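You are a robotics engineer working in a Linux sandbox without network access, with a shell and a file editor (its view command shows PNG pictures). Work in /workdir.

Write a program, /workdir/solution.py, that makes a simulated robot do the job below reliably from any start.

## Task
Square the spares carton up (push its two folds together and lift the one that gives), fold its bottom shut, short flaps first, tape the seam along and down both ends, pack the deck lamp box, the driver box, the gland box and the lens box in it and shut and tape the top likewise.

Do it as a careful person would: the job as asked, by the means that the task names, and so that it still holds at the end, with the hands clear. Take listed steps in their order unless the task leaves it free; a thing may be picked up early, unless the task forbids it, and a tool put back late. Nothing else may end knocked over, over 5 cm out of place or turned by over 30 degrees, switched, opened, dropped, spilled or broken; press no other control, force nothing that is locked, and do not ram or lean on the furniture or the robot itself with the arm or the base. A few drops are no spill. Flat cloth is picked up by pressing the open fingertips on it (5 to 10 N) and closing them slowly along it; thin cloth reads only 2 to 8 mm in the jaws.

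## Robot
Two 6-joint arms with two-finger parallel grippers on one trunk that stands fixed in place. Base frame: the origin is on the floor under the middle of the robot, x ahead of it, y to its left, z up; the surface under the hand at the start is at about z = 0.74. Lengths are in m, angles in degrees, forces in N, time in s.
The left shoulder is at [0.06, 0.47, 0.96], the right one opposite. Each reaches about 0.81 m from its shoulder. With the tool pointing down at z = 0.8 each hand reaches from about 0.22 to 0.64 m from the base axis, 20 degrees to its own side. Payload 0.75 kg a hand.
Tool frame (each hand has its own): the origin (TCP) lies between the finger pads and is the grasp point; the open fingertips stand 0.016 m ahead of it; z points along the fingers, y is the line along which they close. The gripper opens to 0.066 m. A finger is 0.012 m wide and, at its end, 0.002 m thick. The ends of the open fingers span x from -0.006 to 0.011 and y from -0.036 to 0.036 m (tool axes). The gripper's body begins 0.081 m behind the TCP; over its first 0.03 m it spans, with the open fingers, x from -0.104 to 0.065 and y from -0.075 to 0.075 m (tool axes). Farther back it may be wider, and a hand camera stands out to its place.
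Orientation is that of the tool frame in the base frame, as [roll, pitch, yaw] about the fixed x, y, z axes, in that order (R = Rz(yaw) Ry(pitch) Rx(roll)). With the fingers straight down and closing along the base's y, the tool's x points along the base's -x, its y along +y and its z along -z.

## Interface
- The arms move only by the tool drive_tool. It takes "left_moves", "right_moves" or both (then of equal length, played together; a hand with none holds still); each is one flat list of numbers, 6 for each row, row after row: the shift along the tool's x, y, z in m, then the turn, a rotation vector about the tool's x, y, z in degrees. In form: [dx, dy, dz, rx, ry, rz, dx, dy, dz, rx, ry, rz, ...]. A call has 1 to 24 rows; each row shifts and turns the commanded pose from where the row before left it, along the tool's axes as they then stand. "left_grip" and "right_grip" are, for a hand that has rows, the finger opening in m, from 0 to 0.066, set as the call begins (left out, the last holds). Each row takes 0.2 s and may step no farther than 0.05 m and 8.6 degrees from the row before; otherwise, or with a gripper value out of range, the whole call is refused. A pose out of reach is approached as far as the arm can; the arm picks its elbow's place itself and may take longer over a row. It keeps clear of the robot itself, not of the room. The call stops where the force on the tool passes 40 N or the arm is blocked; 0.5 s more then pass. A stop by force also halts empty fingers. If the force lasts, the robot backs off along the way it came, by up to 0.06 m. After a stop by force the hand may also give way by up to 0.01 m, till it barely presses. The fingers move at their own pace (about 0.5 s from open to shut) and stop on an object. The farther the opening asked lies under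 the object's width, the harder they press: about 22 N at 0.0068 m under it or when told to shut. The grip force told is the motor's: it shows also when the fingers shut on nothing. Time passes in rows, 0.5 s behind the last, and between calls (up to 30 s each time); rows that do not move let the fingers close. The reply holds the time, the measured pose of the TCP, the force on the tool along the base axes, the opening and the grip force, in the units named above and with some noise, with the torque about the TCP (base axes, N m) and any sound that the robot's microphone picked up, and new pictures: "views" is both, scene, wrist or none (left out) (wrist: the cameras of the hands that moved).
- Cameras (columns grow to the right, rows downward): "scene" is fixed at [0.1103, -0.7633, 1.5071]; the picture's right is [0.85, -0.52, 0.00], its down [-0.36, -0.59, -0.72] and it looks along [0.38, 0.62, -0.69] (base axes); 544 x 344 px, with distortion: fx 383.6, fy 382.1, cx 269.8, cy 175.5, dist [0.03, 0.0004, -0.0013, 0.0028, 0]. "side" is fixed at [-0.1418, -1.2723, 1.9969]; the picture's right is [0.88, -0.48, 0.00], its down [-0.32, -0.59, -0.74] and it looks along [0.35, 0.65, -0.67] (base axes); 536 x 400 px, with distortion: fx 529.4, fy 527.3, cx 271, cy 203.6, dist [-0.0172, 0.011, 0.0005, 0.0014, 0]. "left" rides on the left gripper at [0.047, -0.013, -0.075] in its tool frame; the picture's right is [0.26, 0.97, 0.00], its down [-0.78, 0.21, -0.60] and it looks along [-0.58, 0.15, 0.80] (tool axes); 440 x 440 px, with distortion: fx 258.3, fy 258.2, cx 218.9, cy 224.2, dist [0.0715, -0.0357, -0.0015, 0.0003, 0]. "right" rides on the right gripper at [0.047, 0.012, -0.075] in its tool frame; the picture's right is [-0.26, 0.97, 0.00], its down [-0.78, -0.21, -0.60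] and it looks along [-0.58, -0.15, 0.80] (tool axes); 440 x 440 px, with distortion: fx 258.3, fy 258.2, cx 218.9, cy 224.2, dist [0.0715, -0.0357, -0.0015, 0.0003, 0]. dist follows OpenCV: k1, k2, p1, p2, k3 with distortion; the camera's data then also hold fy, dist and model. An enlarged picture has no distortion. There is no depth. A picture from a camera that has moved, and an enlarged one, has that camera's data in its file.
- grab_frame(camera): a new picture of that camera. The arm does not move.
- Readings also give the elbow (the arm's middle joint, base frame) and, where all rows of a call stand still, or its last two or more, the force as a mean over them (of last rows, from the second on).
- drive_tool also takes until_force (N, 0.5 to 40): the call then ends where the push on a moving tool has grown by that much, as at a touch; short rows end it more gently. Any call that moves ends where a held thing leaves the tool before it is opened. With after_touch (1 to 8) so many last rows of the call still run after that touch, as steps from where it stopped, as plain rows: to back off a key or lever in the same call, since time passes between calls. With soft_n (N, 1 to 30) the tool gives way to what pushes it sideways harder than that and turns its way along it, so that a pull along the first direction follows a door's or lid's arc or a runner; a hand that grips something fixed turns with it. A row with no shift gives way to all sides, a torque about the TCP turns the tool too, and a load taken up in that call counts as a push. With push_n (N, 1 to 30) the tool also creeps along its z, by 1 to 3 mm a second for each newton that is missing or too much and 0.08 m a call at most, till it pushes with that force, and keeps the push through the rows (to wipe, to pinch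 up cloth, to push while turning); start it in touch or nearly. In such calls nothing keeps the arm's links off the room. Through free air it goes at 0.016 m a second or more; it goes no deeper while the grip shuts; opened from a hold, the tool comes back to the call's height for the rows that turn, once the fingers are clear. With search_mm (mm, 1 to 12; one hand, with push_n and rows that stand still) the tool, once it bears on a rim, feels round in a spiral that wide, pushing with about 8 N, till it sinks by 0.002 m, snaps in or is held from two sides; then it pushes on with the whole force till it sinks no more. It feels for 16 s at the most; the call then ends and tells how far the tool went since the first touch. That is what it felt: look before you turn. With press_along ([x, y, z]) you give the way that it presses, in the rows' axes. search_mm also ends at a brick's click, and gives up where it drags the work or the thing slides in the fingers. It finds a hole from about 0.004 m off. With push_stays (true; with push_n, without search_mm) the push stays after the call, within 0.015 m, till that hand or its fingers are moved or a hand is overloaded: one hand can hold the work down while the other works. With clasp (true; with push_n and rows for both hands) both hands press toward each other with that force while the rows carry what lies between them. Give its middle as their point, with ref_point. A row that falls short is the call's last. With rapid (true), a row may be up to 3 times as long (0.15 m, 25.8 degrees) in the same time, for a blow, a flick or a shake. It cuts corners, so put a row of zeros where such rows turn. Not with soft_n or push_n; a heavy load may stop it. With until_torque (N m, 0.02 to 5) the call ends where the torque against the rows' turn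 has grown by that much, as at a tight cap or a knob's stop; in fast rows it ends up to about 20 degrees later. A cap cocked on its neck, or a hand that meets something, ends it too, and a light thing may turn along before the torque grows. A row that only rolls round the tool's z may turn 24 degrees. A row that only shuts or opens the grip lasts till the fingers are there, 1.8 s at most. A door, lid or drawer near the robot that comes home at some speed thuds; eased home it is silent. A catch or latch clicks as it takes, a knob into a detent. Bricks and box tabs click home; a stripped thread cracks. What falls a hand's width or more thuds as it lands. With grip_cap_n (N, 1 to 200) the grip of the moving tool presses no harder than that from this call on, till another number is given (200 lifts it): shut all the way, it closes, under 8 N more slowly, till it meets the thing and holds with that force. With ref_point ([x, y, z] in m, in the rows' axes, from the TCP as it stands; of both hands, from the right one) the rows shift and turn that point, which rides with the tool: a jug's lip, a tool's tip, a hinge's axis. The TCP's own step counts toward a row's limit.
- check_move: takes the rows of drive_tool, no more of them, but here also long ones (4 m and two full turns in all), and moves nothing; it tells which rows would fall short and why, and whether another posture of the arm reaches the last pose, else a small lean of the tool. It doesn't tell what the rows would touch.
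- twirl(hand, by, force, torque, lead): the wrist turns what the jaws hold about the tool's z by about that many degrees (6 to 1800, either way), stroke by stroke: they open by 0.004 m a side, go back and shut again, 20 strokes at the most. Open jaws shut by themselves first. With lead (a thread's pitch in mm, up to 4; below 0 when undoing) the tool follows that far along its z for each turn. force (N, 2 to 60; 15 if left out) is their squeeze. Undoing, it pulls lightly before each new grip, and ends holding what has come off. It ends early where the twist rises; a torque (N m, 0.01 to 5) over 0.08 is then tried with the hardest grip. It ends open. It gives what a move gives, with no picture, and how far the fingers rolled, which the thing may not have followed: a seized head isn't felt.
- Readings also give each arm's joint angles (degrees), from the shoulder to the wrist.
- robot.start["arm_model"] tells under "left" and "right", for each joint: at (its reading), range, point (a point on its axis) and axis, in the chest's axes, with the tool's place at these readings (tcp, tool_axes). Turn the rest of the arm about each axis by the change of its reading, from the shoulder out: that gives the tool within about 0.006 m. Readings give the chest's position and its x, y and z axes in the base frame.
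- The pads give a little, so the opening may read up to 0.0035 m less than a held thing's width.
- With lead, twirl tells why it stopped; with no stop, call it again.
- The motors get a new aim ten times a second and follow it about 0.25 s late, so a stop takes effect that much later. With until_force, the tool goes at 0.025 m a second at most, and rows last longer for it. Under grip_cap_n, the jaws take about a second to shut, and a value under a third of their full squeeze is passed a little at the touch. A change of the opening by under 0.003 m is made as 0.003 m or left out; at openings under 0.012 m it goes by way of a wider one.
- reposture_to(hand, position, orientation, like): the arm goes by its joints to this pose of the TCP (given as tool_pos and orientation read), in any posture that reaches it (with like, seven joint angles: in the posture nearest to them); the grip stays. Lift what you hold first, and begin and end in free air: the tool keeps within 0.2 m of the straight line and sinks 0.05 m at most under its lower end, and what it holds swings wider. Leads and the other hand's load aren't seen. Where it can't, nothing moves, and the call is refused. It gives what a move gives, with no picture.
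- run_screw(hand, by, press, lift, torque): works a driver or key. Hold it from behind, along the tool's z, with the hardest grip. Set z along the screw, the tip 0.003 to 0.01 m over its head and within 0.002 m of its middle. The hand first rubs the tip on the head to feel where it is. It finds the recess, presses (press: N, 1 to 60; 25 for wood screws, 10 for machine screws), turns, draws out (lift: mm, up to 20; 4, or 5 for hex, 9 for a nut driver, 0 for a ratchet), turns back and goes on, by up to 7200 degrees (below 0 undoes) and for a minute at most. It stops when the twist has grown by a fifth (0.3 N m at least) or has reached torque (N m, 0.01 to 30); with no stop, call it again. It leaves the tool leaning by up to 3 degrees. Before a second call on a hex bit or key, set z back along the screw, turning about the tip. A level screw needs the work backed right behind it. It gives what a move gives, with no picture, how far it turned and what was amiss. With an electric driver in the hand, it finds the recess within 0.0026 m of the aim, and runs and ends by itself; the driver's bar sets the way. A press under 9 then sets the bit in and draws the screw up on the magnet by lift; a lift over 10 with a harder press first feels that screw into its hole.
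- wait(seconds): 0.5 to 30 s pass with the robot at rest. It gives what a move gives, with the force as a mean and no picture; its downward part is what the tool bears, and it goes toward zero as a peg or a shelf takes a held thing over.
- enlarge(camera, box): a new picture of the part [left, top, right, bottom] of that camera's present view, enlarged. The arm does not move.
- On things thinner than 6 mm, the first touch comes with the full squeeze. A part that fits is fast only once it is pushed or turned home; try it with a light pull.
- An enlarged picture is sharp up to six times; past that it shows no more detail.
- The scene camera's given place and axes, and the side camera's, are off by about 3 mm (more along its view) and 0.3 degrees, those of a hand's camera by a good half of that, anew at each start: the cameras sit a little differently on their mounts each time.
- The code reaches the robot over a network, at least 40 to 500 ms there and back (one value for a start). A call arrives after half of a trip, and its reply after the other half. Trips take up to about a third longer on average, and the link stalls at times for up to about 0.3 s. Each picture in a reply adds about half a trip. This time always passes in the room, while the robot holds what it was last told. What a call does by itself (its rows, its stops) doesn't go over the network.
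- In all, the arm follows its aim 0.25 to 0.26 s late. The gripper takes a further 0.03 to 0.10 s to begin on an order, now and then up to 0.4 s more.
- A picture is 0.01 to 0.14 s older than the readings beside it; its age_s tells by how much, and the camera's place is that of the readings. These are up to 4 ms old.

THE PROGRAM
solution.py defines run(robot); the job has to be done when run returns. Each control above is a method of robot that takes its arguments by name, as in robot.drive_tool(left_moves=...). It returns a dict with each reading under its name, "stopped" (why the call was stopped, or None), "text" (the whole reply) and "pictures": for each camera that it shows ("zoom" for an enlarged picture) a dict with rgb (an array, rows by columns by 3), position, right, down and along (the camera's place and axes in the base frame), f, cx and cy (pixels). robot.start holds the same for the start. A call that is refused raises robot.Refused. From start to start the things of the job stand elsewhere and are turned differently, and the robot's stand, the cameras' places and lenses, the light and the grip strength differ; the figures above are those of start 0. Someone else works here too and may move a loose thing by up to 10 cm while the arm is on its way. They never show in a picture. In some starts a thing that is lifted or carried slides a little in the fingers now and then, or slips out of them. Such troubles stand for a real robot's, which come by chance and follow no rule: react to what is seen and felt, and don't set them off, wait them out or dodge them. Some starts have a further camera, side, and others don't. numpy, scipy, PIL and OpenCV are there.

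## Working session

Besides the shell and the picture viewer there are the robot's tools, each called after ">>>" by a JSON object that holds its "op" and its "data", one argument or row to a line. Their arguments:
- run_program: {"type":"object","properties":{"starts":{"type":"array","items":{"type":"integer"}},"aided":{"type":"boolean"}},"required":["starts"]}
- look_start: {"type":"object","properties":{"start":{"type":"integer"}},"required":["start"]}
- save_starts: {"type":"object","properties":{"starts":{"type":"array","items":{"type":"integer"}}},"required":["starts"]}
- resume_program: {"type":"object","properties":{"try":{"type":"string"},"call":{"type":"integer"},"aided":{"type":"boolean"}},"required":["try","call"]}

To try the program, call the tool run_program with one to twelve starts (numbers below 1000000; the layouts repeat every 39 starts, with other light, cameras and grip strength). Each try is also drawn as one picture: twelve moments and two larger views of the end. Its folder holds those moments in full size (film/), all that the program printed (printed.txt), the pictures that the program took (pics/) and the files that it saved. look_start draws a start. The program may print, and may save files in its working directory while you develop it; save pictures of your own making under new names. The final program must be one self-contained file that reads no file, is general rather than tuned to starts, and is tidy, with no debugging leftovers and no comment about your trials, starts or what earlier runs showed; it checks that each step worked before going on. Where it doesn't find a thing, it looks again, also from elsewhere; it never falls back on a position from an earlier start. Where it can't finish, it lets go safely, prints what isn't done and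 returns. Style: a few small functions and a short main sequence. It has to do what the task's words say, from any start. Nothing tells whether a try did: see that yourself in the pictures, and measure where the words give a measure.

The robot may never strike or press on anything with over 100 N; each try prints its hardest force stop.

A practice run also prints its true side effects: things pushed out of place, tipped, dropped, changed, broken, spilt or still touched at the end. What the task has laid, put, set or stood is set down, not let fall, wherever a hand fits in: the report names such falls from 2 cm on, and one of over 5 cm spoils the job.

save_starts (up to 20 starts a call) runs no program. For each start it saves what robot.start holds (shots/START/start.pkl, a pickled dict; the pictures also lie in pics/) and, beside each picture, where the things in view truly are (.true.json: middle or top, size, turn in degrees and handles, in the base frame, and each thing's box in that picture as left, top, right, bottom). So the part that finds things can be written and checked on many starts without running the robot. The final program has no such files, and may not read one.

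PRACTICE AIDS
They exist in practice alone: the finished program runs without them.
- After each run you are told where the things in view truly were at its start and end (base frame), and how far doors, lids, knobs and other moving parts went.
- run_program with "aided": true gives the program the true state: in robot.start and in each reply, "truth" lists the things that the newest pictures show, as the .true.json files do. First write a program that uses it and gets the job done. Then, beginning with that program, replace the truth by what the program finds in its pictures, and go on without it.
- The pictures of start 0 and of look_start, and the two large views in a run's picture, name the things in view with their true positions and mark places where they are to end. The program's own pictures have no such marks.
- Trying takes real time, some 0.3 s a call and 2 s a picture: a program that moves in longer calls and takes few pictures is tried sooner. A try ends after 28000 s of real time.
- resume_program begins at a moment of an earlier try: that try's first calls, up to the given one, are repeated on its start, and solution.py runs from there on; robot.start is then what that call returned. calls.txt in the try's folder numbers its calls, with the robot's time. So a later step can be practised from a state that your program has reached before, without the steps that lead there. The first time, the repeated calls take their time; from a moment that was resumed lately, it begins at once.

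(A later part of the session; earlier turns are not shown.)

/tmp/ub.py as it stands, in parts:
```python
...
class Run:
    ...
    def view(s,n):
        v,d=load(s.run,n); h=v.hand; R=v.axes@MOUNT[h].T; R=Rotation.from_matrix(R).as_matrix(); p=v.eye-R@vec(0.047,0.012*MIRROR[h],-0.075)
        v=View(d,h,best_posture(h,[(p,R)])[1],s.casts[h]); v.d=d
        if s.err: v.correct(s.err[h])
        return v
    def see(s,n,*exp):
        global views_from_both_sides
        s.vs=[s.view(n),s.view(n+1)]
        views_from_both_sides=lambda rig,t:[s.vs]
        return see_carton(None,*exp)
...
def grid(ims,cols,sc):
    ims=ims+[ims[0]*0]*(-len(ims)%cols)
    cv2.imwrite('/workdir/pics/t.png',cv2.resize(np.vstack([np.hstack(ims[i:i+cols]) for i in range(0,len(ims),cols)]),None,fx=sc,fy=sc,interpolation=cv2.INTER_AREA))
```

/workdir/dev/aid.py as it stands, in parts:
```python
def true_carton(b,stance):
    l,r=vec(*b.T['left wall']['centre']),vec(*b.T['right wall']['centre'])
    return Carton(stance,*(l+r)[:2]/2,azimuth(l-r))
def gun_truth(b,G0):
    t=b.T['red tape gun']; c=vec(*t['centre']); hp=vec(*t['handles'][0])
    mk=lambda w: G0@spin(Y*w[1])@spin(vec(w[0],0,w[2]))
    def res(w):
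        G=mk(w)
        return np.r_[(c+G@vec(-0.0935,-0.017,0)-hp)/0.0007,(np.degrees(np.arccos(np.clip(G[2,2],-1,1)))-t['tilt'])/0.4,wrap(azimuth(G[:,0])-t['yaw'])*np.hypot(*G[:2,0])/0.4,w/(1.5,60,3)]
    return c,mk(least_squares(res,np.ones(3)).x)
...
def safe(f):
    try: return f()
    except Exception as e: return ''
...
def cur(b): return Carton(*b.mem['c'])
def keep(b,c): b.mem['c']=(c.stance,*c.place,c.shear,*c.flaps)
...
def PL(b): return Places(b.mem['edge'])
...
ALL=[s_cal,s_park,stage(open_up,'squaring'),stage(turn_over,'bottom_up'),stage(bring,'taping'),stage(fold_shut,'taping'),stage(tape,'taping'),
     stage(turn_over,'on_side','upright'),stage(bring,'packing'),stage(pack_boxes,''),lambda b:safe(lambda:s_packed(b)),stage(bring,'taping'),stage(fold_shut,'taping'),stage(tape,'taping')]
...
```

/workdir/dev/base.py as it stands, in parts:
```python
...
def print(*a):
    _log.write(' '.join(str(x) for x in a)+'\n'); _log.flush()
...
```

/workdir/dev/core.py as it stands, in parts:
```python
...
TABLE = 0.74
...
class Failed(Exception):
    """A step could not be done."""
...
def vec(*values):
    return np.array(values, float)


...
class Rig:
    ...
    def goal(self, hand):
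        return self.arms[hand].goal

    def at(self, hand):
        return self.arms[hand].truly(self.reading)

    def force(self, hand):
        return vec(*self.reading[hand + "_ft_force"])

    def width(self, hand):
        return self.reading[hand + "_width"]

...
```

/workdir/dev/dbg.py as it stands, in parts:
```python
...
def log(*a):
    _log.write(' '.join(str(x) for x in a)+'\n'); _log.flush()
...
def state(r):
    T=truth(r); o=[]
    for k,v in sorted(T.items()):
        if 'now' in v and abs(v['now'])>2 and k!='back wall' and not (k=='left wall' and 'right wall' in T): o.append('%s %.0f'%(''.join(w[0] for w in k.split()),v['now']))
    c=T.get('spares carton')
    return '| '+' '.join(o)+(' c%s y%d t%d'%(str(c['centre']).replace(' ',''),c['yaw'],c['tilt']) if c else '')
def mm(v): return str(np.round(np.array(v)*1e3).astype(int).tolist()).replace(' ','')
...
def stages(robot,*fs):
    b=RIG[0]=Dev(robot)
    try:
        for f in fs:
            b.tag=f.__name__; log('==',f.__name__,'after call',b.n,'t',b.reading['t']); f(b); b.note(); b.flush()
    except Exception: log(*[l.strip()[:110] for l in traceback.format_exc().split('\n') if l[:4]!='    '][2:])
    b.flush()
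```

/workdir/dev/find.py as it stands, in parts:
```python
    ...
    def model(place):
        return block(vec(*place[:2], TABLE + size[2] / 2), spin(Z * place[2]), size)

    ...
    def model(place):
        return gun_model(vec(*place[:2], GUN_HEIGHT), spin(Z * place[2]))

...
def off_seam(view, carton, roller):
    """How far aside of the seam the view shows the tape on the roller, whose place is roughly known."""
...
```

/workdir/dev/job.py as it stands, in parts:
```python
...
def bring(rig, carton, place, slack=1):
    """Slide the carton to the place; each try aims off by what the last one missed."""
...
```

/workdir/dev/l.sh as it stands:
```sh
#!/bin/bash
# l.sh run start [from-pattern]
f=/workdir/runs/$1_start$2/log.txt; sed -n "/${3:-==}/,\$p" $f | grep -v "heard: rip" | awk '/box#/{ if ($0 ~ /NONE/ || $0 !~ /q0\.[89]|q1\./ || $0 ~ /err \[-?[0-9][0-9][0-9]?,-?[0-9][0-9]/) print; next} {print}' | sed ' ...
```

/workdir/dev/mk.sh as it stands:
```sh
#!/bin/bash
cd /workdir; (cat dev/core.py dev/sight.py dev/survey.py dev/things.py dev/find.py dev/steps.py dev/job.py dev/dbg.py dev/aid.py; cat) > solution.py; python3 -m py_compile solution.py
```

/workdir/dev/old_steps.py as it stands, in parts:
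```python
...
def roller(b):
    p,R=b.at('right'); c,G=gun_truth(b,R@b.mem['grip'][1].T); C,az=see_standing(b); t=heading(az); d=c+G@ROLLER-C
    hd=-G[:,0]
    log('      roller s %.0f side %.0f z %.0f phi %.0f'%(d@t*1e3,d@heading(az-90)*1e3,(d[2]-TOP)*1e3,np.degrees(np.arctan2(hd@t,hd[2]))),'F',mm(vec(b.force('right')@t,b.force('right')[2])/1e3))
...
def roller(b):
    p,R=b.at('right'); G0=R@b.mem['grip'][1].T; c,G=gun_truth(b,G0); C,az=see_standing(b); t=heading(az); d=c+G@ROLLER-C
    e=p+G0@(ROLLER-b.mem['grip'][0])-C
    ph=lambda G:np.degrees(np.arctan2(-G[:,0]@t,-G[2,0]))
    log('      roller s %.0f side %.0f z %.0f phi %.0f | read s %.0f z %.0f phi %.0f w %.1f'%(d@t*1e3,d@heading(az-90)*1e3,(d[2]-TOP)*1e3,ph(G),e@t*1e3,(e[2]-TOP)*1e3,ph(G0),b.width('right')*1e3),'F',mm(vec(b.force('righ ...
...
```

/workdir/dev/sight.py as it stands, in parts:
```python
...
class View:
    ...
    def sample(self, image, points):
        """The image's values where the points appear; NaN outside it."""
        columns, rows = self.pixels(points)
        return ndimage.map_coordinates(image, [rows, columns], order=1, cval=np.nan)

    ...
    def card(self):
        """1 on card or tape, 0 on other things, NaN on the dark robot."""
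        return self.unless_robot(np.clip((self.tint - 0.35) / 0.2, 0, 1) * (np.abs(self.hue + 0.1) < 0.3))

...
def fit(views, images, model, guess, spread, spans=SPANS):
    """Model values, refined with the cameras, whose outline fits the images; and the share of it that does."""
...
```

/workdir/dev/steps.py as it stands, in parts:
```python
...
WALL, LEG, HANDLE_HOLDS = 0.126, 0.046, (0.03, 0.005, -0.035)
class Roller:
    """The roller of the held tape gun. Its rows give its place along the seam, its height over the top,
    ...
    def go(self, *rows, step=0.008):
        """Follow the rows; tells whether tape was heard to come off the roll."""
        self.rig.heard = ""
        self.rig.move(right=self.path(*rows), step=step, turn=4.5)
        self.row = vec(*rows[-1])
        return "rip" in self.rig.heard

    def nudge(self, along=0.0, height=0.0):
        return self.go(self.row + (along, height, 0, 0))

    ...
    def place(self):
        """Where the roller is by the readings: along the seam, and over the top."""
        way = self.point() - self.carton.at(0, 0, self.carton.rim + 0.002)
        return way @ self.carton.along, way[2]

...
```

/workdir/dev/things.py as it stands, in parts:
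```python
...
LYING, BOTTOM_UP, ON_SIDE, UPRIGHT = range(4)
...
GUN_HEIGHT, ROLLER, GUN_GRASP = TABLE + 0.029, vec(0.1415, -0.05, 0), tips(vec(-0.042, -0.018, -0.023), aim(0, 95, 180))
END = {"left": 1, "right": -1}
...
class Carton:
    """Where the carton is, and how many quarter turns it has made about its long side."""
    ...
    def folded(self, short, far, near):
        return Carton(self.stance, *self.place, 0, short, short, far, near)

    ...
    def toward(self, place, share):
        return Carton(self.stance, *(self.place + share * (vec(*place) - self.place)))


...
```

```bash
cd /workdir; for s in 1088 1084 1080 1071 1081 1079; do echo "=== $s"; dev/l.sh 097 $s "errors" | grep -v "gun#.*NONE\|nudges" | cut -c1-170; done
```

```text
=== 1088
  errors [ 1.654  1.208 -1.476 -3.811 -2.    -2.723 -0.004  0.    -0.001  0.001  0.001 -0.001]
  edge 0.248
  gun#34  [521,-617] 11 q0.90 err [9,-1] -1
 >#34 t56 take_gun
  gun#36 hover [525,-618] 11 q0.74 err [13,-2] -1
  held#48 [-44,-18,-6] el100 q0.65 true [-43,-13,-11] el99 [-1,-1,-1] w21.9
  geo wait [-170,1,37] lean -39 yaw 1 tilt -1 low 135 e [0,0,0] F [0,0,0]
  geo near [-146,0,-16] lean -60 yaw 2 tilt 6 low 35 e [2,-2,0] F [2,-2,-1]
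  geo -127/-16 [-128,0,-16] lean -60 yaw 1 tilt 5 low 36 e [0,0,0] F [-3,2,-9]
  geo -126/5 [-125,1,4] lean -68 yaw 2 tilt 6 low 39 e [1,1,1] F [-1,2,-10]
  geo -125/30 [-125,1,29] lean -69 yaw 2 tilt 6 low 62 e [0,1,-1] F [-1,2,-10]
  geo -110/52 [-110,0,54] lean 1 yaw 0 tilt -1 low 214 e [-1,1,-1] F [0,0,-9]
 >#56 t104 return_gun
   ! leeway right 1.5883167708509802
   ! #61 right hand out of reach, approached as far as the arm can: row 5 (row 5: joint 6 at its end (1 is at the shoulder); short by 0.028 m and 1.0 degrees)
  CLEAR a move was cut short (out of reach)
   ! leeway right -6.648166600005027
   ! #64 right hand out of reach, approached as far as the arm can: row 8 (row 8: joint 5, 6 at its end (1 is at the shoulder); short by 0.007 m and 0.0 degree
   ! leeway right 1.5883167708509802
   ! #66 right hand out of reach, approached as far as the arm can: row 5 (row 5: joint 6 at its end (1 is at the shoulder); short by 0.027 m and 1.0 degrees)
   ! leeway right -6.471155032102445
   ! #68 right hand out of reach, approached as far as the arm can: row 8 (row 8: joint 5, 6 at its end (1 is at the shoulder); short by 0.006 m and 0.0 degree
   ! leeway right 1.5883167708509802
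   ! #70 right hand out of reach, approached as far as the arm can: row 4 (row 4: joint 6 at its end (1 is at the shoulder); short by 0.01 m and 1.0 degrees)
   ! leeway right -8.60857317842445
   ! #72 right hand out of reach, approached as far as the arm can: row 8 (row 8: joint 5, 6 at its end (1 is at the shoulder); short by 0.016 m and 0.0 degree
   ! leeway right 1.5883167708509802
   ! #74 right hand out of reach, approached as far as the arm can: row 4 (row 4: joint 6 at its end (1 is at the shoulder); short by 0.01 m and 1.0 degrees)
<lambda> _ return_gun move move play check <run_path>.Failed: a move was cut short (out of reach)  During handling of the above exception, another exception occurred:  Tr
=== 1084
  errors [ 1.161  0.779 -0.851 -3.728 -0.075 -0.488 -0.003 -0.    -0.003  0.001  0.001 -0.   ]
  edge 0.168
  gun#34  [400,-609] -0 q0.88 err [1,-3] -1
 >#34 t70 take_gun
  gun#36 hover [402,-610] -0 q0.75 err [3,-4] -1
  held#46 [-43,-18,-7] el102 q0.59 true [-42,-11,-1] el101 [-4,-9,-2] w21.8
  geo wait [-169,10,37] lean -38 yaw 1 tilt -1 low 136 e [0,0,0] F [-1,1,0]
  geo near [-144,10,-15] lean -60 yaw 2 tilt 6 low 36 e [1,-1,-1] F [1,-2,0]
  geo -127/-16 [-127,9,-18] lean -60 yaw 1 tilt 6 low 33 e [0,0,-2] F [-2,2,-4]
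  geo -126/5 [-125,10,5] lean -69 yaw 1 tilt 6 low 39 e [0,1,-1] F [0,2,-10]
  geo -125/30 [-124,11,29] lean -68 yaw 2 tilt 6 low 63 e [0,1,-1] F [-2,2,-11]
  geo -110/52 [-109,14,52] lean 1 yaw -0 tilt -3 low 211 e [0,0,-1] F [-1,0,-8]
 >#54 t126 return_gun
  leaning 2 [291,-605,769] y22 t0 h[210,-656,769]
== s_fetch after call 64 t 152.1
  gun#66  [293,-605] 21 q0.73 err [2,0] -1
  gun#68  [293,-605] 21 q0.73 err [2,0] -1
 >#68 t160 take_gun
  gun#70 hover [294,-607] 21 q0.74 err [3,-2] -1
 >#74 t179 return_gun
  gun#82  [394,-610] -0 q0.88 err [0,-2] -1
  end [394,-608,769] y1 t0 h[300,-626,769]
=== 1080
  errors [-0.284 -0.239  0.407 -1.868  2.029 -1.121  0.    -0.002 -0.002  0.    -0.001  0.   ]
  edge 0.256
  gun#34  [495,-580] 10 q0.92 err [-11,-9] -2
 >#34 t53 take_gun
  gun#36 hover [499,-581] 10 q0.74 err [-7,-10] -2
  held#48 [-42,-18,-5] el97 q0.64 true [-43,-12,8] el98 [-4,-12,-1] w22.0
  geo wait [-167,11,34] lean -39 yaw -1 tilt 0 low 133 e [0,0,-1] F [-1,1,1]
  geo near [-142,12,-20] lean -61 yaw 0 tilt 7 low 30 e [1,1,-2] F [2,-3,-1]
  geo -127/-16 [-124,12,-21] lean -60 yaw -0 tilt 6 low 30 e [0,2,-2] F [-2,4,-9]
  geo -126/5 [-122,9,3] lean -69 yaw -1 tilt 7 low 35 e [0,1,-1] F [0,2,-2]
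  geo -125/30 [-121,10,28] lean -69 yaw -1 tilt 6 low 60 e [1,1,-1] F [-2,3,-9]
  geo -110/52 [-104,11,51] lean 0 yaw -1 tilt -0 low 211 e [-1,0,-2] F [-1,0,-9]
 >#56 t100 return_gun
  leaning 1 [309,-590,800] y-5 t27 h[221,-600,837]
== s_fetch after call 65 t 119.2
 >#85 t160 fetch_gun
  handle#93 [350,-585] [217,-605,825] [ 0.93 -0.1  -0.34] zz0.91 q0.88 err [-9,-5,-10] [309,-590,800] y-5 t27 h[222,-600,837]
#102 R[433,-612,868] e[0,0,0] F[0,0,0] w0 stopped in row 16 (right hand): the held thing left the tool;  |  c[0.465,-0.226,0.742] y-119 t0
  fetched#104 [488,-576,767] y2 t176 h[394,-562,761]
 >#114 t226 fetch_gun
  handle#122 [380,-570] [393,-572,747] [1.   0.02 0.05] zz1.00 q0.89 err [-6,-10,-14] [488,-576,767] y2 t176 h[394,-562,761]
  fetched#133 [512,-572,769] y12 t0 h[425,-609,769]
  gun#135  [502,-581] 11 q0.90 err [-10,-9] -1
 >#135 t276 take_gun
  gun#137 hover [506,-582] 11 q0.76 err [-6,-10] -1
 >#141 t292 return_gun
  gun#149  [490,-585] 9 q0.90 err [-10,-10] -2
  end [500,-575,769] y11 t0 h[412,-610,769]
=== 1071
  errors [ 0.318 -0.523 -0.312 -2.237  1.399 -0.87  -0.002 -0.    -0.005  0.003  0.     0.002]
  edge 0.168
  gun#34  [381,-614] -10 q0.87 err [-3,-2] -1
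 >#34 t58 take_gun
  gun#36 hover [380,-617] -10 q0.78 err [-4,-5] -1
  held#47 [-45,-18,-12] el97 q0.64 true [-47,-14,-1] el98 [-3,-7,0] w21.8
  geo wait [-168,6,33] lean -39 yaw -1 tilt 1 low 130 e [0,-1,-2] F [2,-4,-1]
  geo near [-142,5,-20] lean -61 yaw -1 tilt 7 low 29 e [1,-1,-1] F [0,-2,0]
  geo -127/-16 [-124,6,-20] lean -61 yaw -1 tilt 7 low 29 e [0,1,-1] F [-3,3,-8]
  geo -126/5 [-122,5,2] lean -69 yaw -1 tilt 7 low 34 e [1,1,-1] F [-1,0,-1]
  geo -125/30 [-121,7,25] lean -69 yaw -1 tilt 7 low 57 e [1,1,-3] F [-1,2,-10]
  geo -110/52 [-106,8,52] lean 0 yaw -0 tilt 1 low 212 e [0,0,-2] F [-2,-2,-5]
 >#55 t104 return_gun
   ! leeway right 1.5883167708509802
   ! leeway right -0.11607861771290118
   ! leeway right -0.14124838081650637
   ! leeway right -0.14124838081650637
   ! leeway right -0.14124838081650637
  leaning 0 [303,-611,800] y-27 t27 h[219,-586,835]
== s_fetch after call 65 t 126.5
 >#85 t184 fetch_gun
  handle#93 [350,-620] [219,-587,828] [ 0.84 -0.45 -0.31] zz0.94 q0.88 err [-4,1,-5] [304,-610,799] y-27 t27 h[219,-586,835]
#100 R[334,-625,816] e[0,0,0] F[2,0,0] w28 stopped in row 18 (right hand): the held thing left the tool;  |  c[0.232,-0.175,0.742] y-95 t0
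  fetched#102 [296,-618,769] y137 t0 h[376,-669,769]
  gun#104  [291,-617] 135 q0.76 err [-5,1] -2
 >#104 t231 take_gun
  gun#106 hover [293,-617] 135 q0.78 err [-3,1] -2
 >#112 t246 return_gun
  gun#120  [372,-615] -10 q0.86 err [-4,-2] -1
  end [376,-613,769] y-9 t0 h[281,-615,769]
=== 1081
  errors [ 0.359 -0.016 -0.307 -0.488 -0.246 -0.068  0.     0.002 -0.001  0.     0.001  0.   ]
  edge 0.200
  gun#35  [418,-622] -8 q0.90 err [4,2] 1
 >#35 t68 take_gun
  gun#37 hover [421,-623] -8 q0.75 err [7,1] 1
  held#48 [-46,-18,-5] el98 q0.61 true [-41,-19,-9] el96 [3,0,-4] w21.9
  geo wait [-174,-1,38] lean -40 yaw 1 tilt -1 low 133 e [0,0,-1] F [-2,1,0]
  geo near [-151,0,-16] lean -62 yaw 2 tilt 6 low 33 e [0,0,-1] F [1,-3,0]
  geo -127/-16 [-133,1,-16] lean -61 yaw 2 tilt 6 low 33 e [0,0,-1] F [-2,2,-10]
  geo -126/5 [-131,-2,4] lean -70 yaw 1 tilt 7 low 35 e [0,-1,-3] F [0,-1,-2]
  geo -125/30 [-130,-3,31] lean -70 yaw 1 tilt 6 low 62 e [0,0,-1] F [-1,2,-10]
  geo -110/52 [-109,-3,53] lean -1 yaw -0 tilt -0 low 212 e [0,0,-3] F [0,1,-8]
 >#56 t121 return_gun
  leaning 1 [296,-601,802] y-7 t29 h[209,-607,840]
== s_fetch after call 66 t 146.7
 >#86 t207 fetch_gun
  handle#94 [350,-590] [218,-607,829] [ 0.93 -0.11 -0.35] zz0.91 q0.88 err [5,0,-10] [296,-601,802] y-7 t29 h[209,-607,840]
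  fetched#106 [401,-659,767] y-9 t176 h[311,-628,761]
 >#116 t294 fetch_gun
  handle#124 [315,-625] [324,-629,747] [ 0.99 -0.14  0.04] zz1.00 q0.89 err [9,-1,-14] [401,-659,767] y-9 t176 h[311,-628,761]
#134 R[305,-625,777] e[0,0,0] F[1,0,7] w22 stopped in row 2 (right hand): the force on the tool passed its limit at 40 N  | 
  fetched#136 [424,-628,769] y-8 t0 h[329,-631,769]
  gun#138  [427,-625] -8 q0.90 err [3,3] 0
 >#138 t353 take_gun
  gun#140 hover [431,-626] -8 q0.75 err [7,2] 0
 >#144 t369 return_gun
  gun#152  [414,-624] -8 q0.89 err [3,3] 1
  end [411,-627,769] y-9 t0 h[316,-630,769]
=== 1079
  errors [-1.452  0.166 -0.257  1.466 -0.726  1.382 -0.     0.004 -0.003 -0.002 -0.     0.001]
  edge 0.176
  gun#34  [408,-576] 8 q0.91 err [1,-1] -0
 >#34 t56 take_gun
  gun#36 hover [410,-573] 8 q0.78 err [3,2] -0
   ! swing off [-1.  1. -0.  4.  0. -5.]
  held#47 [-41,-18,-8] el100 q0.61 true [-41,-13,-9] el100 [-6,0,-5] w21.8
  geo wait [-165,1,40] lean -41 yaw -0 tilt -1 low 134 e [0,-1,0] F [-1,0,0]
  geo near [-140,-1,-14] lean -62 yaw -0 tilt 5 low 34 e [1,-1,-1] F [0,-2,0]
  geo -127/-16 [-123,0,-13] lean -63 yaw -0 tilt 5 low 34 e [-1,1,-1] F [-2,3,-1]
  geo -126/5 [-122,0,8] lean -70 yaw -0 tilt 5 low 38 e [0,1,0] F [-1,1,-11]
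  geo -125/30 [-122,2,34] lean -71 yaw 0 tilt 6 low 63 e [-1,1,-1] F [0,1,-11]
  geo -110/52 [-103,0,54] lean -1 yaw -1 tilt -1 low 211 e [0,0,-2] F [1,0,-10]
 >#55 t104 return_gun
  leaning 2 [291,-614,769] y23 t0 h[211,-667,769]
== s_fetch after call 65 t 125.4
  gun#67  [294,-613] 23 q0.71 err [3,1] -0
  gun#69  [293,-612] 23 q0.70 err [2,2] -0
 >#69 t134 take_gun
  gun#71 hover [292,-610] 23 q0.72 err [1,4] -0
 >#76 t153 return_gun
  gun#84  [405,-575] 7 q0.89 err [1,0] 0
  end [404,-575,769] y7 t0 h[313,-604,769]
```

```bash
cd /workdir; cat > /tmp/z9.py <<'E'
exec(open('/tmp/ub.py').read())
import io,contextlib
ims=[]
for s,n in ((1081,345),(1083,364),(1084,397),(1086,349),(1088,351),(1066,389),(1079,322),(1071,317),(1060,352),(1080,527),(1054,365)):
    with contextlib.redirect_stdout(io.StringIO()): r=Run('096_start%d'%s)
    m=max(k for k in r.N if k+1 in r.N and k<n-1)
    c=r.see(m,Carton(1,0.33,-0.14,116).folded(88,90,90)).folded(88,90,90)
    vs=[r.view(n),r.view(n+1)]
    fit(vs,[v.card() for v in vs],lambda p:c.toward(p,1).model(),c.place,vec(0.003,0.003,1))
    for v in vs:
        P=np.array([[c.at(END[v.hand]*0.115,a,c.rim-d) for a in np.arange(-0.06,0.06,0.001)] for d in np.arange(-0.01,0.11,0.001)])
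        im=np.stack([np.nan_to_num(v.sample(v.d['rgb'][...,k].astype(float),P)) for k in (2,1,0)],-1).astype(np.uint8)
        im=np.ascontiguousarray(im); 
        for d in (0,46,57): im[10+d,:12]=(0,255,0)
        cv2.putText(im,'%d%s'%(s,v.hand[0]),(3,115),0,0.4,(0,255,255),1); ims.append(im)
grid(ims[1::2]+ims[0::2],11,1.3)
E
python3 /tmp/z9.py
```

```text
Traceback (most recent call last):
  File "/tmp/z9.py", line 5, in <module>
    with contextlib.redirect_stdout(io.StringIO()): r=Run('096_start%d'%s)
                                                      ~~~^^^^^^^^^^^^^^^^^
  File "<string>", line 11, in __init__
  File "<string>", line 102, in arm_errors
  File "<string>", line 95, in misfit
  File "<string>", line 33, in correct
  File "<string>", line 247, in corrected
  File "<string>", line 124, in forward
  File "<string>", line 114, in chain
TypeError: 'NoneType' object is not subscriptable
```

View /workdir/pics/t.png

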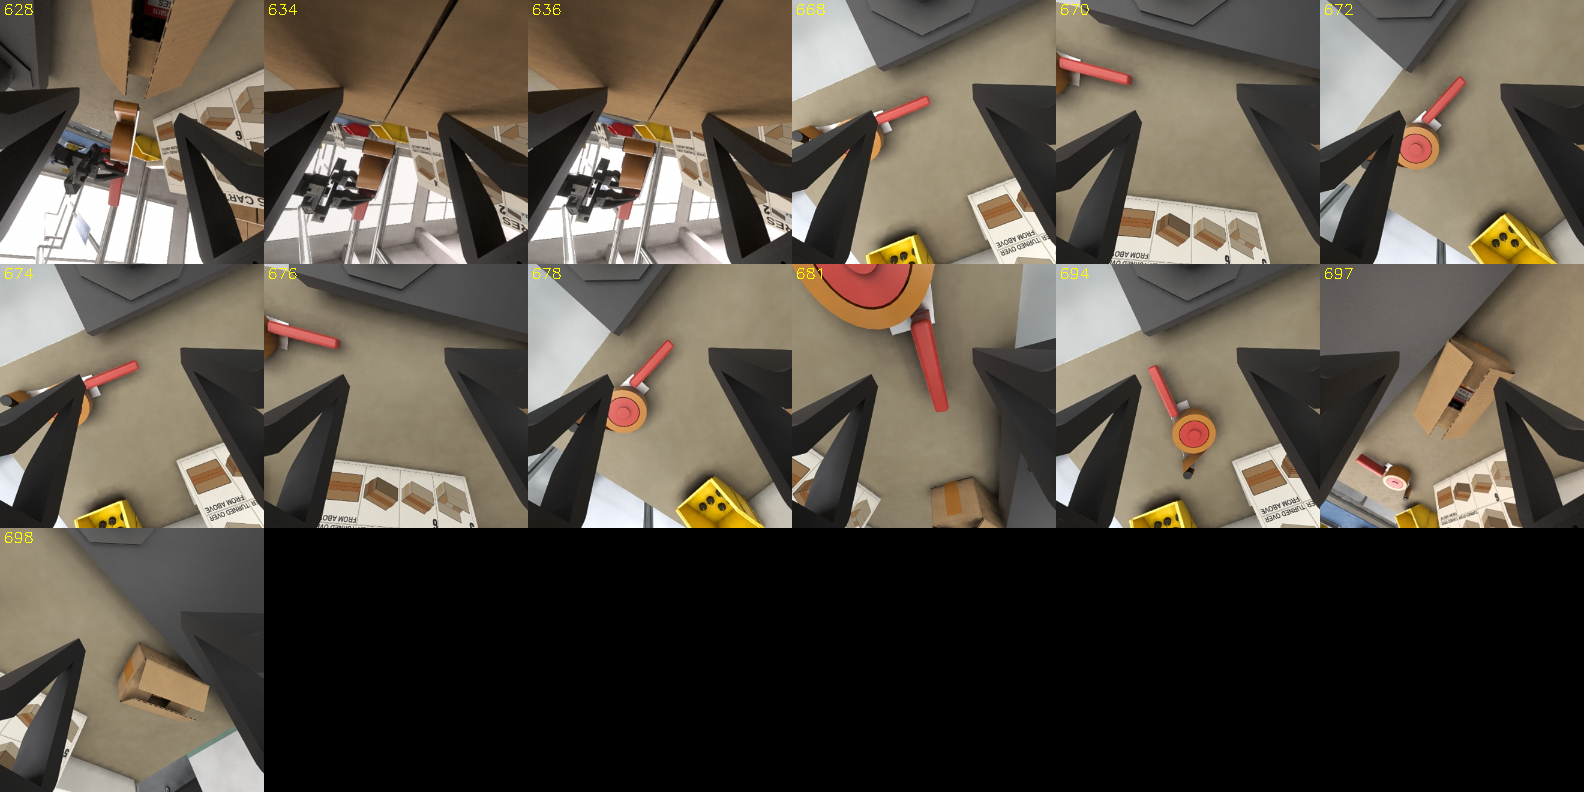

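```bash
cd /workdir; python3 - <<'E'
s=open('/tmp/z9.py').read()
a=s.index('    with contextlib'); b=s.index('grid(')
s=s[:a]+'  try:\n'+s[a:b]+'  except Exception as e: print(s,e)\n'+s[b:].replace(',11,1.3',',len(ims)//2,1.3')
open('/tmp/z9.py','w').write(s)
E
python3 /tmp/z9.py
```

```text
1086 'NoneType' object is not subscriptable
```

View /workdir/pics/t.png

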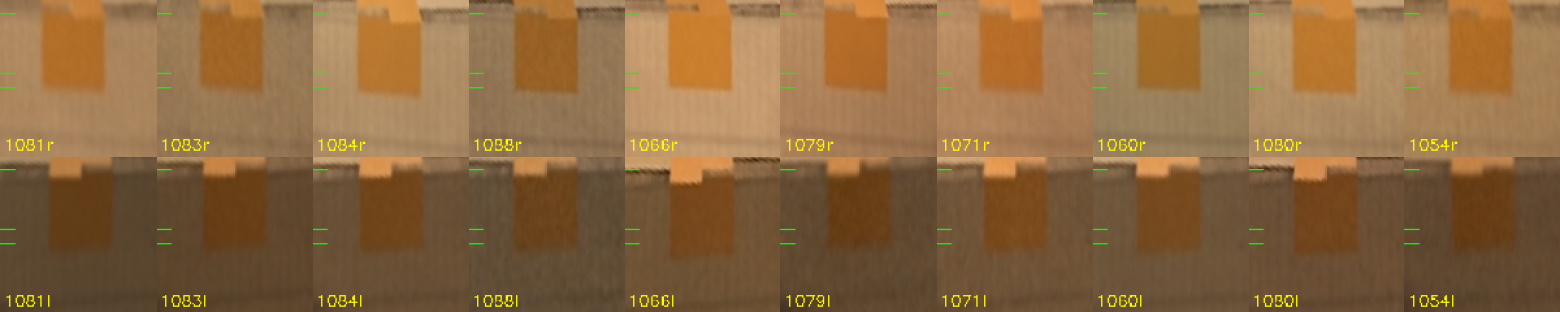

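```bash
cd /workdir; for d in runs/095_* runs/094_*; do [ -f $d/log.txt ] || continue; grep -E "off#|nudges|taped#" $d/log.txt | sed -E 's/.*off#[0-9]+ (-?[0-9]+|None) seam.*true \[-?[0-9]+,(-?[0-9]+),.*/(\1:\2)/; s/.*\| across/ acr/; s/ *taped#[0-9]+ (True|False)(.*)/ \1\2\n/' | tr '\n' ' ' | sed 's/\]  */]\n/g' | sed "s/^/${d#runs/}  /" | cut -c1-150; done | grep -v "^[^ ]* *$"
cat > /tmp/z10.py <<'E'
exec(open('/tmp/ub.py').read())
r=Run('096_start1088'); c=Carton(3,0.3515,-0.137,118.6)
for n,row in ((565,0),(625,0),(637,1),(639,1),(702,0),(713,1),(715,1),(779,0),(790,1),(792,1)):
    v=r.view(n); p=c.at(*((-0.17,0,c.rim+0.037),(-0.1,0,c.rim+0.022))[row]); o=off_seam(v,c,p); print(n,round(o*1e3),np.round(vec(*v.scores)*(1e3,1,1e3,1),2))
r=Run('096_start1084'); c=Carton(3,0.316,-0.149,114.3)
for n,row in ((634,0),(636,0)):
    v=r.view(n); p=c.at(*((-0.17,0,c.rim+0.037),(-0.1,0,c.rim+0.022))[row]); o=off_seam(v,c,p); print(n,round(o*1e3),np.round(vec(*v.scores)*(1e3,1,1e3,1),2))
E
python3 /tmp/z10.py
```

```text
095_start10  (3:5) (10:13) (1:1)  acr 5 3 4 3 4 3 2 13 1 3 -2 -4 -12 -15 -11 -9 -8 -6 -5 21  True [1. 1. 1.]
095_start10  (-1:0) (6:8) (0:2)  acr 0 2 3 4 3 4 3 8 2 3 2 0 -1 0 -2 -3 -7 -5 11  True [1. 1. 1.]
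095_start1046  (8:9) (0:0) (1:0)  acr 8 1 0 -1 -0 1 3 0 1 3 -2 1 -1 -8 -10 -11 -8 -6 -3 14  True [1. 1. 1.]
095_start1048  (7:7) (1:0) (14:15) (1:2)  acr 6 0 1 2 4 3 4 15 2 4 3 2 1 -4 -6 -7 8  True [1. 1. 1.]
095_start1048  (6:7) (1:0) (12:13) (0:1)  acr 5 0 -0 1 2 3 13 1 2 1 -1 -9 -16 -3 -4 -3 -2 -1 -0 -26  False [1.   0.12 1.  ]
095_start1048  (1:3) (13:16) (1:4)  acr 3 5 6 5 6 7 8 13 16 4 3 4 0 -1 -2 3 0 -0 8  True [1. 1. 1.]
095_start12  (21:33) (11:13) (0:1) (19:20) (1:-1)  acr 31 13 1 3 2 1 3 2 5 20 0 2 3 2 0 4 2 18  acr  True [1. 1. 1.]
095_start12  (8:9) (1:-1) (2:1)  acr 9 -0 -1 2 3 4 6 5 -0 1 6 8 -6 -7 -15 -10 -9 -6 -5 -3 -34  False [1.   0.12 1.  ]
095_start12  (-2:-2) (0:0)  acr -4 -3 -1 -0 1 3 1 2 -0 -1 2 4 2 3 5 1 0 -2 -3 7  True [1. 1. 1.]
095_start16  (4:4) (14:14) (1:0)  acr 4 2 1 2 3 13 14 0 1 0 2 1 -2 -4 -6 -7 6  True [1. 1. 1.]
095_start16  (2:2) (16:17) (2:2)  acr 2 3 4 5 4 6 17 2 3 1 2 1 2 4 5 4 1 8  True [1. 1. 1.]
095_start19  (17:24) (7:6) (3:1) (7:4) (0:-2)  acr 23 7 2 -2 -1 -0 1 2 4 -1 -2 1 3 4 3 2 4 3 4 1 4 24  True [1. 1. 1.]
095_start19  (17:27) (7:8) (2:3) (9:12) (3:2)  acr 25 10 3 2 3 4 6 7 9 12 2 7 5 3 4 1 -1 11  True [1. 1. 1.]
095_start2  (3:4) (10:10) (1:1)  acr 4 3 2 6 5 6 10 1 0 1 2 -1 -4 -6 -7 -8 5  True [1. 1. 1.]
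095_start2  (-1:1) (9:10) (0:0)  acr -1 -2 -1 0 2 3 2 10 1 0 1 2 1 0 3 1 -1 -2 7  True [1. 1. 1.]
095_start21  (4:4) (6:5) (0:-1)  acr 4 2 7 5 6 7 8 5 -1 1 3 2 1 3 -1 -4 -7 10  True [1. 1. 1.]
095_start21  (2:1) (5:5)  acr 1 4 6 5 3 4 3 4 15  True [1. 1. 1.]
095_start23  (-1:0) (17:20) (2:1)  acr -1 -2 -1 0 -1 1 3 20 1 3 1 0 -2 -5 -6 7  True [1. 1. 1.]
095_start23  (-1:1) (11:14) (2:4)  acr 1 2 3 6 5 13 14 4 2 1 2 1 -2 8  True [1. 1. 1.]
095_start25  (11:14) (4:3) (4:8)  acr 14 3 4 3 4 6 7 8 10 12 13 9 12 13 11 13 34  True [1. 1. 1.]
095_start25  (0:-2) (3:3)  acr -0 0 1 0 3 2 3 6 1 2 0 4 1 -1 -2 -4 8  True [1. 1. 1.]
095_start5  (12:13) (2:2) (6:6) (0:1)  acr 13 4 -1 0 1 2 3 5 6 1 2 -3 -6 -10 -11 -9 6  True [1. 1. 1.]
095_start5  (15:19) (2:3) (9:10) (-1:1)  acr 19 3 4 5 6 7 10 1 4 1 2 -0 -1 -2 4  True [1. 1. 1.]
095_start8  (9:12) (1:1) (16:18) (1:2)  acr 13 1 -0 6 3 5 7 18 2 4 2 1 -3 -4 -7 -6 12  True [1. 1. 1.]
095_start8  (6:7) (2:2) (14:14) (1:2)  acr 8 2 3 5 8 7 8 14 2 3 1 -0 -2 -1 7 6 3 18  True [1. 1. 1.]
094_start1014  (6:6) (1:0) (6:5) (0:-2)  acr 7 0 -1 0 -1 -0 1 0 1 5 -2 2 3 1 2 3 -0 -2 -3 -1 1 18  True [1. 1. 1.]
094_start1014  (7:7) (1:0) (8:7) (-1:-3)  acr 6 1 -1 2 1 2 3 7 -3 1 3 2 3 1 0 -2 -3 7  True [1. 1. 1.]
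094_start1021  (7:7) (0:-1) (12:12) (2:0)  acr 7 -1 -3 -2 -0 -2 0 1 -1 12 -0 1 2 -1 -8 -13 -19 -18 -19 -16 -12 -11 11  True [1. 1. 1.]
094_start1028  (3:7) (13:13) (1:1)  acr 6 3 5 6 7 14 13 1 4 3 4 -2 -3 -5 14  True [1. 1. 1.]
094_start1028  acr (2:3) (9:12) (0:1)  acr 3 -0 4 5 4 12 1 3 2 3 2 5 3 16  True [1. 1. 1.]
094_start1029  (5:3) (17:17) (4:4)  acr 4 3 6 7 4 5 6 7 18 4 2 1 3 0 -2 15  True [1. 1. 1.]
094_start1029  (6:3) (1:-1) (13:14) (3:2)  acr 3 -1 -5 -4 -2 -1 -0 14 2 4 3 -0 1 11 10 9 21  True [1. 1. 1.]
094_start1036  (6:7) (-1:-2) (10:11) (3:3)  acr 5 -2 0 2 0 1 2 -1 11 3 1 2 1 -2 18  True [1. 1. 1.]
094_start1036  (4:3) (14:15) (2:3)  acr 4 7 5 7 8 9 15 3 2 -1 -3 -2 1 4 13  True [1. 1. 1.]
094_start1038  (4:7) (10:12) (1:3)  acr 5 8 9 10 9 10 12 3 1 4 2 1 -2 -4 -5 15  True [1. 1. 1.]
094_start1038  (7:8) (-1:-1) (8:9) (-2:-1)  acr 8 -1 2 3 2 4 9 -1 2 4 2 3 2 6 4 2 0 -1 11  True [1. 1. 1.]
094_start1040  (11:18) (3:6) (7:11) (1:4)  acr 17 6 5 7 5 8 7 9 10 5 6 1 2 -5 -6 -9 -5 -6 17  True [1. 1. 1.]
094_start1041  (5:6) (9:11) (2:3)  acr 6 5 3 6 5 6 7 11 3 2 5 6 7 5 3 1 -1 -2 9  True [1. 1. 1.]
094_start1046  (8:8) (0:0) (-2:-1)  acr 8 1 -2 -0 0 1 -2 -1 2 -0 2 -0 -5 -9 -10 -8 -6 -5 -3 14  True [1. 1. 1.]
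094_start1048  (4:3) (12:12) (0:-1)  acr 3 4 5 7 12 -1 1 0 1 2 1 -3 -6 -7 5  acr  acr  acr 
094_start1050  (6:6) (2:2) (18:20) (3:1)  acr 6 1 -1 3 2 19 20 1 4 3 4 1 -6 -7 13  True [1. 1. 1.]
094_start1050  acr  False [0.43 0.   0.  ]
094_start1050  (5:5) (1:1) (17:18) (3:3)  acr 6 1 -1 2 1 0 4 18 3 2 4 0 4 3 5 3 15  True [1. 1. 1.]
094_start1052  (9:13) (3:5) (9:12) (0:2)  acr 13 6 3 7 6 7 12 3 4 2 -0 1 -4 -7 -8 -10 9  True [1. 1. 1.]
094_start1052  (9:13) (2:3) (2:6)  acr 13 4 5 6 5 6 5 4 -5 -8 -6 -7 -5 -6 -13  False [1.   0.25 1.  ]
094_start1052  (10:14) (2:4) (6:9) (0:3)  acr 13 4 2 5 3 5 6 9 3 2 3 2 0 3 1 11  True [1. 1. 1.]
565 5 [-1.    0.4   4.    0.82]
625 3 [0.   0.39 3.   0.82]
637 14 [ 0.    0.43 14.    0.7 ]
639 0 [0.   0.42 0.   0.78]
702 4 [-6.    0.05  4.    0.82]
713 17 [-3.    0.07 17.    0.68]
715 2 [-14.     0.05   2.     0.78]
779 2 [-7.    0.05  2.    0.82]
790 14 [-4.    0.06 14.    0.71]
792 2 [-13.     0.06   2.     0.77]
634 6 [-2.    0.32  4.    0.81]
636 0 [-2.    0.32 -2.    0.79]
```

```bash
cd /workdir; cat > /tmp/inj3.py <<'E'
ROUND={}; VERB=[0]
def geo(b,c,what):
    cc,G=gun_truth(b,b.at('right')[1]@GUN_GRASP[1].T); c=true_carton(b,c.stance); M=np.array([c.along,c.across,Z]); g=M@G
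    rol=M@(cc+G@ROLLER-c.at(0,0,c.rim+0.002)); roll=cc+G@vec(0.034,0.0095,0)
    log('   g#%d'%b.n,what,mm(rol),'l%.0f y%.0f t%.0f low%.0f'%(np.degrees(np.arctan2(-g[0,0],-g[2,0])),np.degrees(np.arcsin(g[0,2])),np.degrees(np.arcsin(g[2,2])),1e3*(roll[2]-0.053*np.sqrt(1-g[2,2]**2)-0.027*abs(g[2,2])-TABLE)),'e',mm(M@(b.at('right')[0]-b.goal('right')[0])),'F',mm(M@b.force('right')/1e3),'w%.1f'%(b.width('right')*1e3),b.heard.replace('heard:',''),state(dict(truth=b.T.values())).split(' y')[0])
_go3=Roller.go
def _g3(s,*a,**k):
    try: return _go3(s,*a,**k)
    finally: safe(lambda:geo(s.rig,s.carton,'%.0f/%.0f'%(a[-1][0]*1e3,a[-1][1]*1e3)))
Roller.go=_g3
_first=tape_first_end
def tape_first_end(roller):
    st=roller.carton.stance; k=ROUND[st]=ROUND.get(st,-1)+1; log('  round',st,k)
    if k==0 or st!=UPRIGHT: return _first(roller)
    leg,extra,lean,aside=((LEG,0.003,-62,6),(0.036,0.003,-62,6),(LEG,0.01,-62,6),(0.03,0.008,-70,0))[min(k-1,3)]
    roller.go((-WALL-0.02,-leg,lean,aside),step=0.02)
    stuck=any(roller.nudge(push) for push in (0.019,*[0.003]*9))
    along,onto=roller.row[0]+extra,np.clip(roller.place()[0]+WALL,0,0.012)-0.102
    rips=[roller.go(r) for r in ((along,-leg,lean,aside),(along+0.001,-0.025,-70,aside),(along+0.0015,-0.012,-70,aside),(along+0.002,0,-70,aside))]
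    rips.append(roller.go((-0.112,0.022,-65,0),(-0.11,0.022,0,0),(onto,0.02,0,0)))
    if not (stuck or any(rips)): raise Failed("the tape didn't take")
def s_back(b): keep(b,bring(b,cur(b),PL(b).taping,3))
def run(robot): stages(robot,*ALL[:7],s_back,*ALL[7:11],*ALL[12:])
E
dev/mk.sh < /tmp/inj3.py
```

```text
(no output)
```

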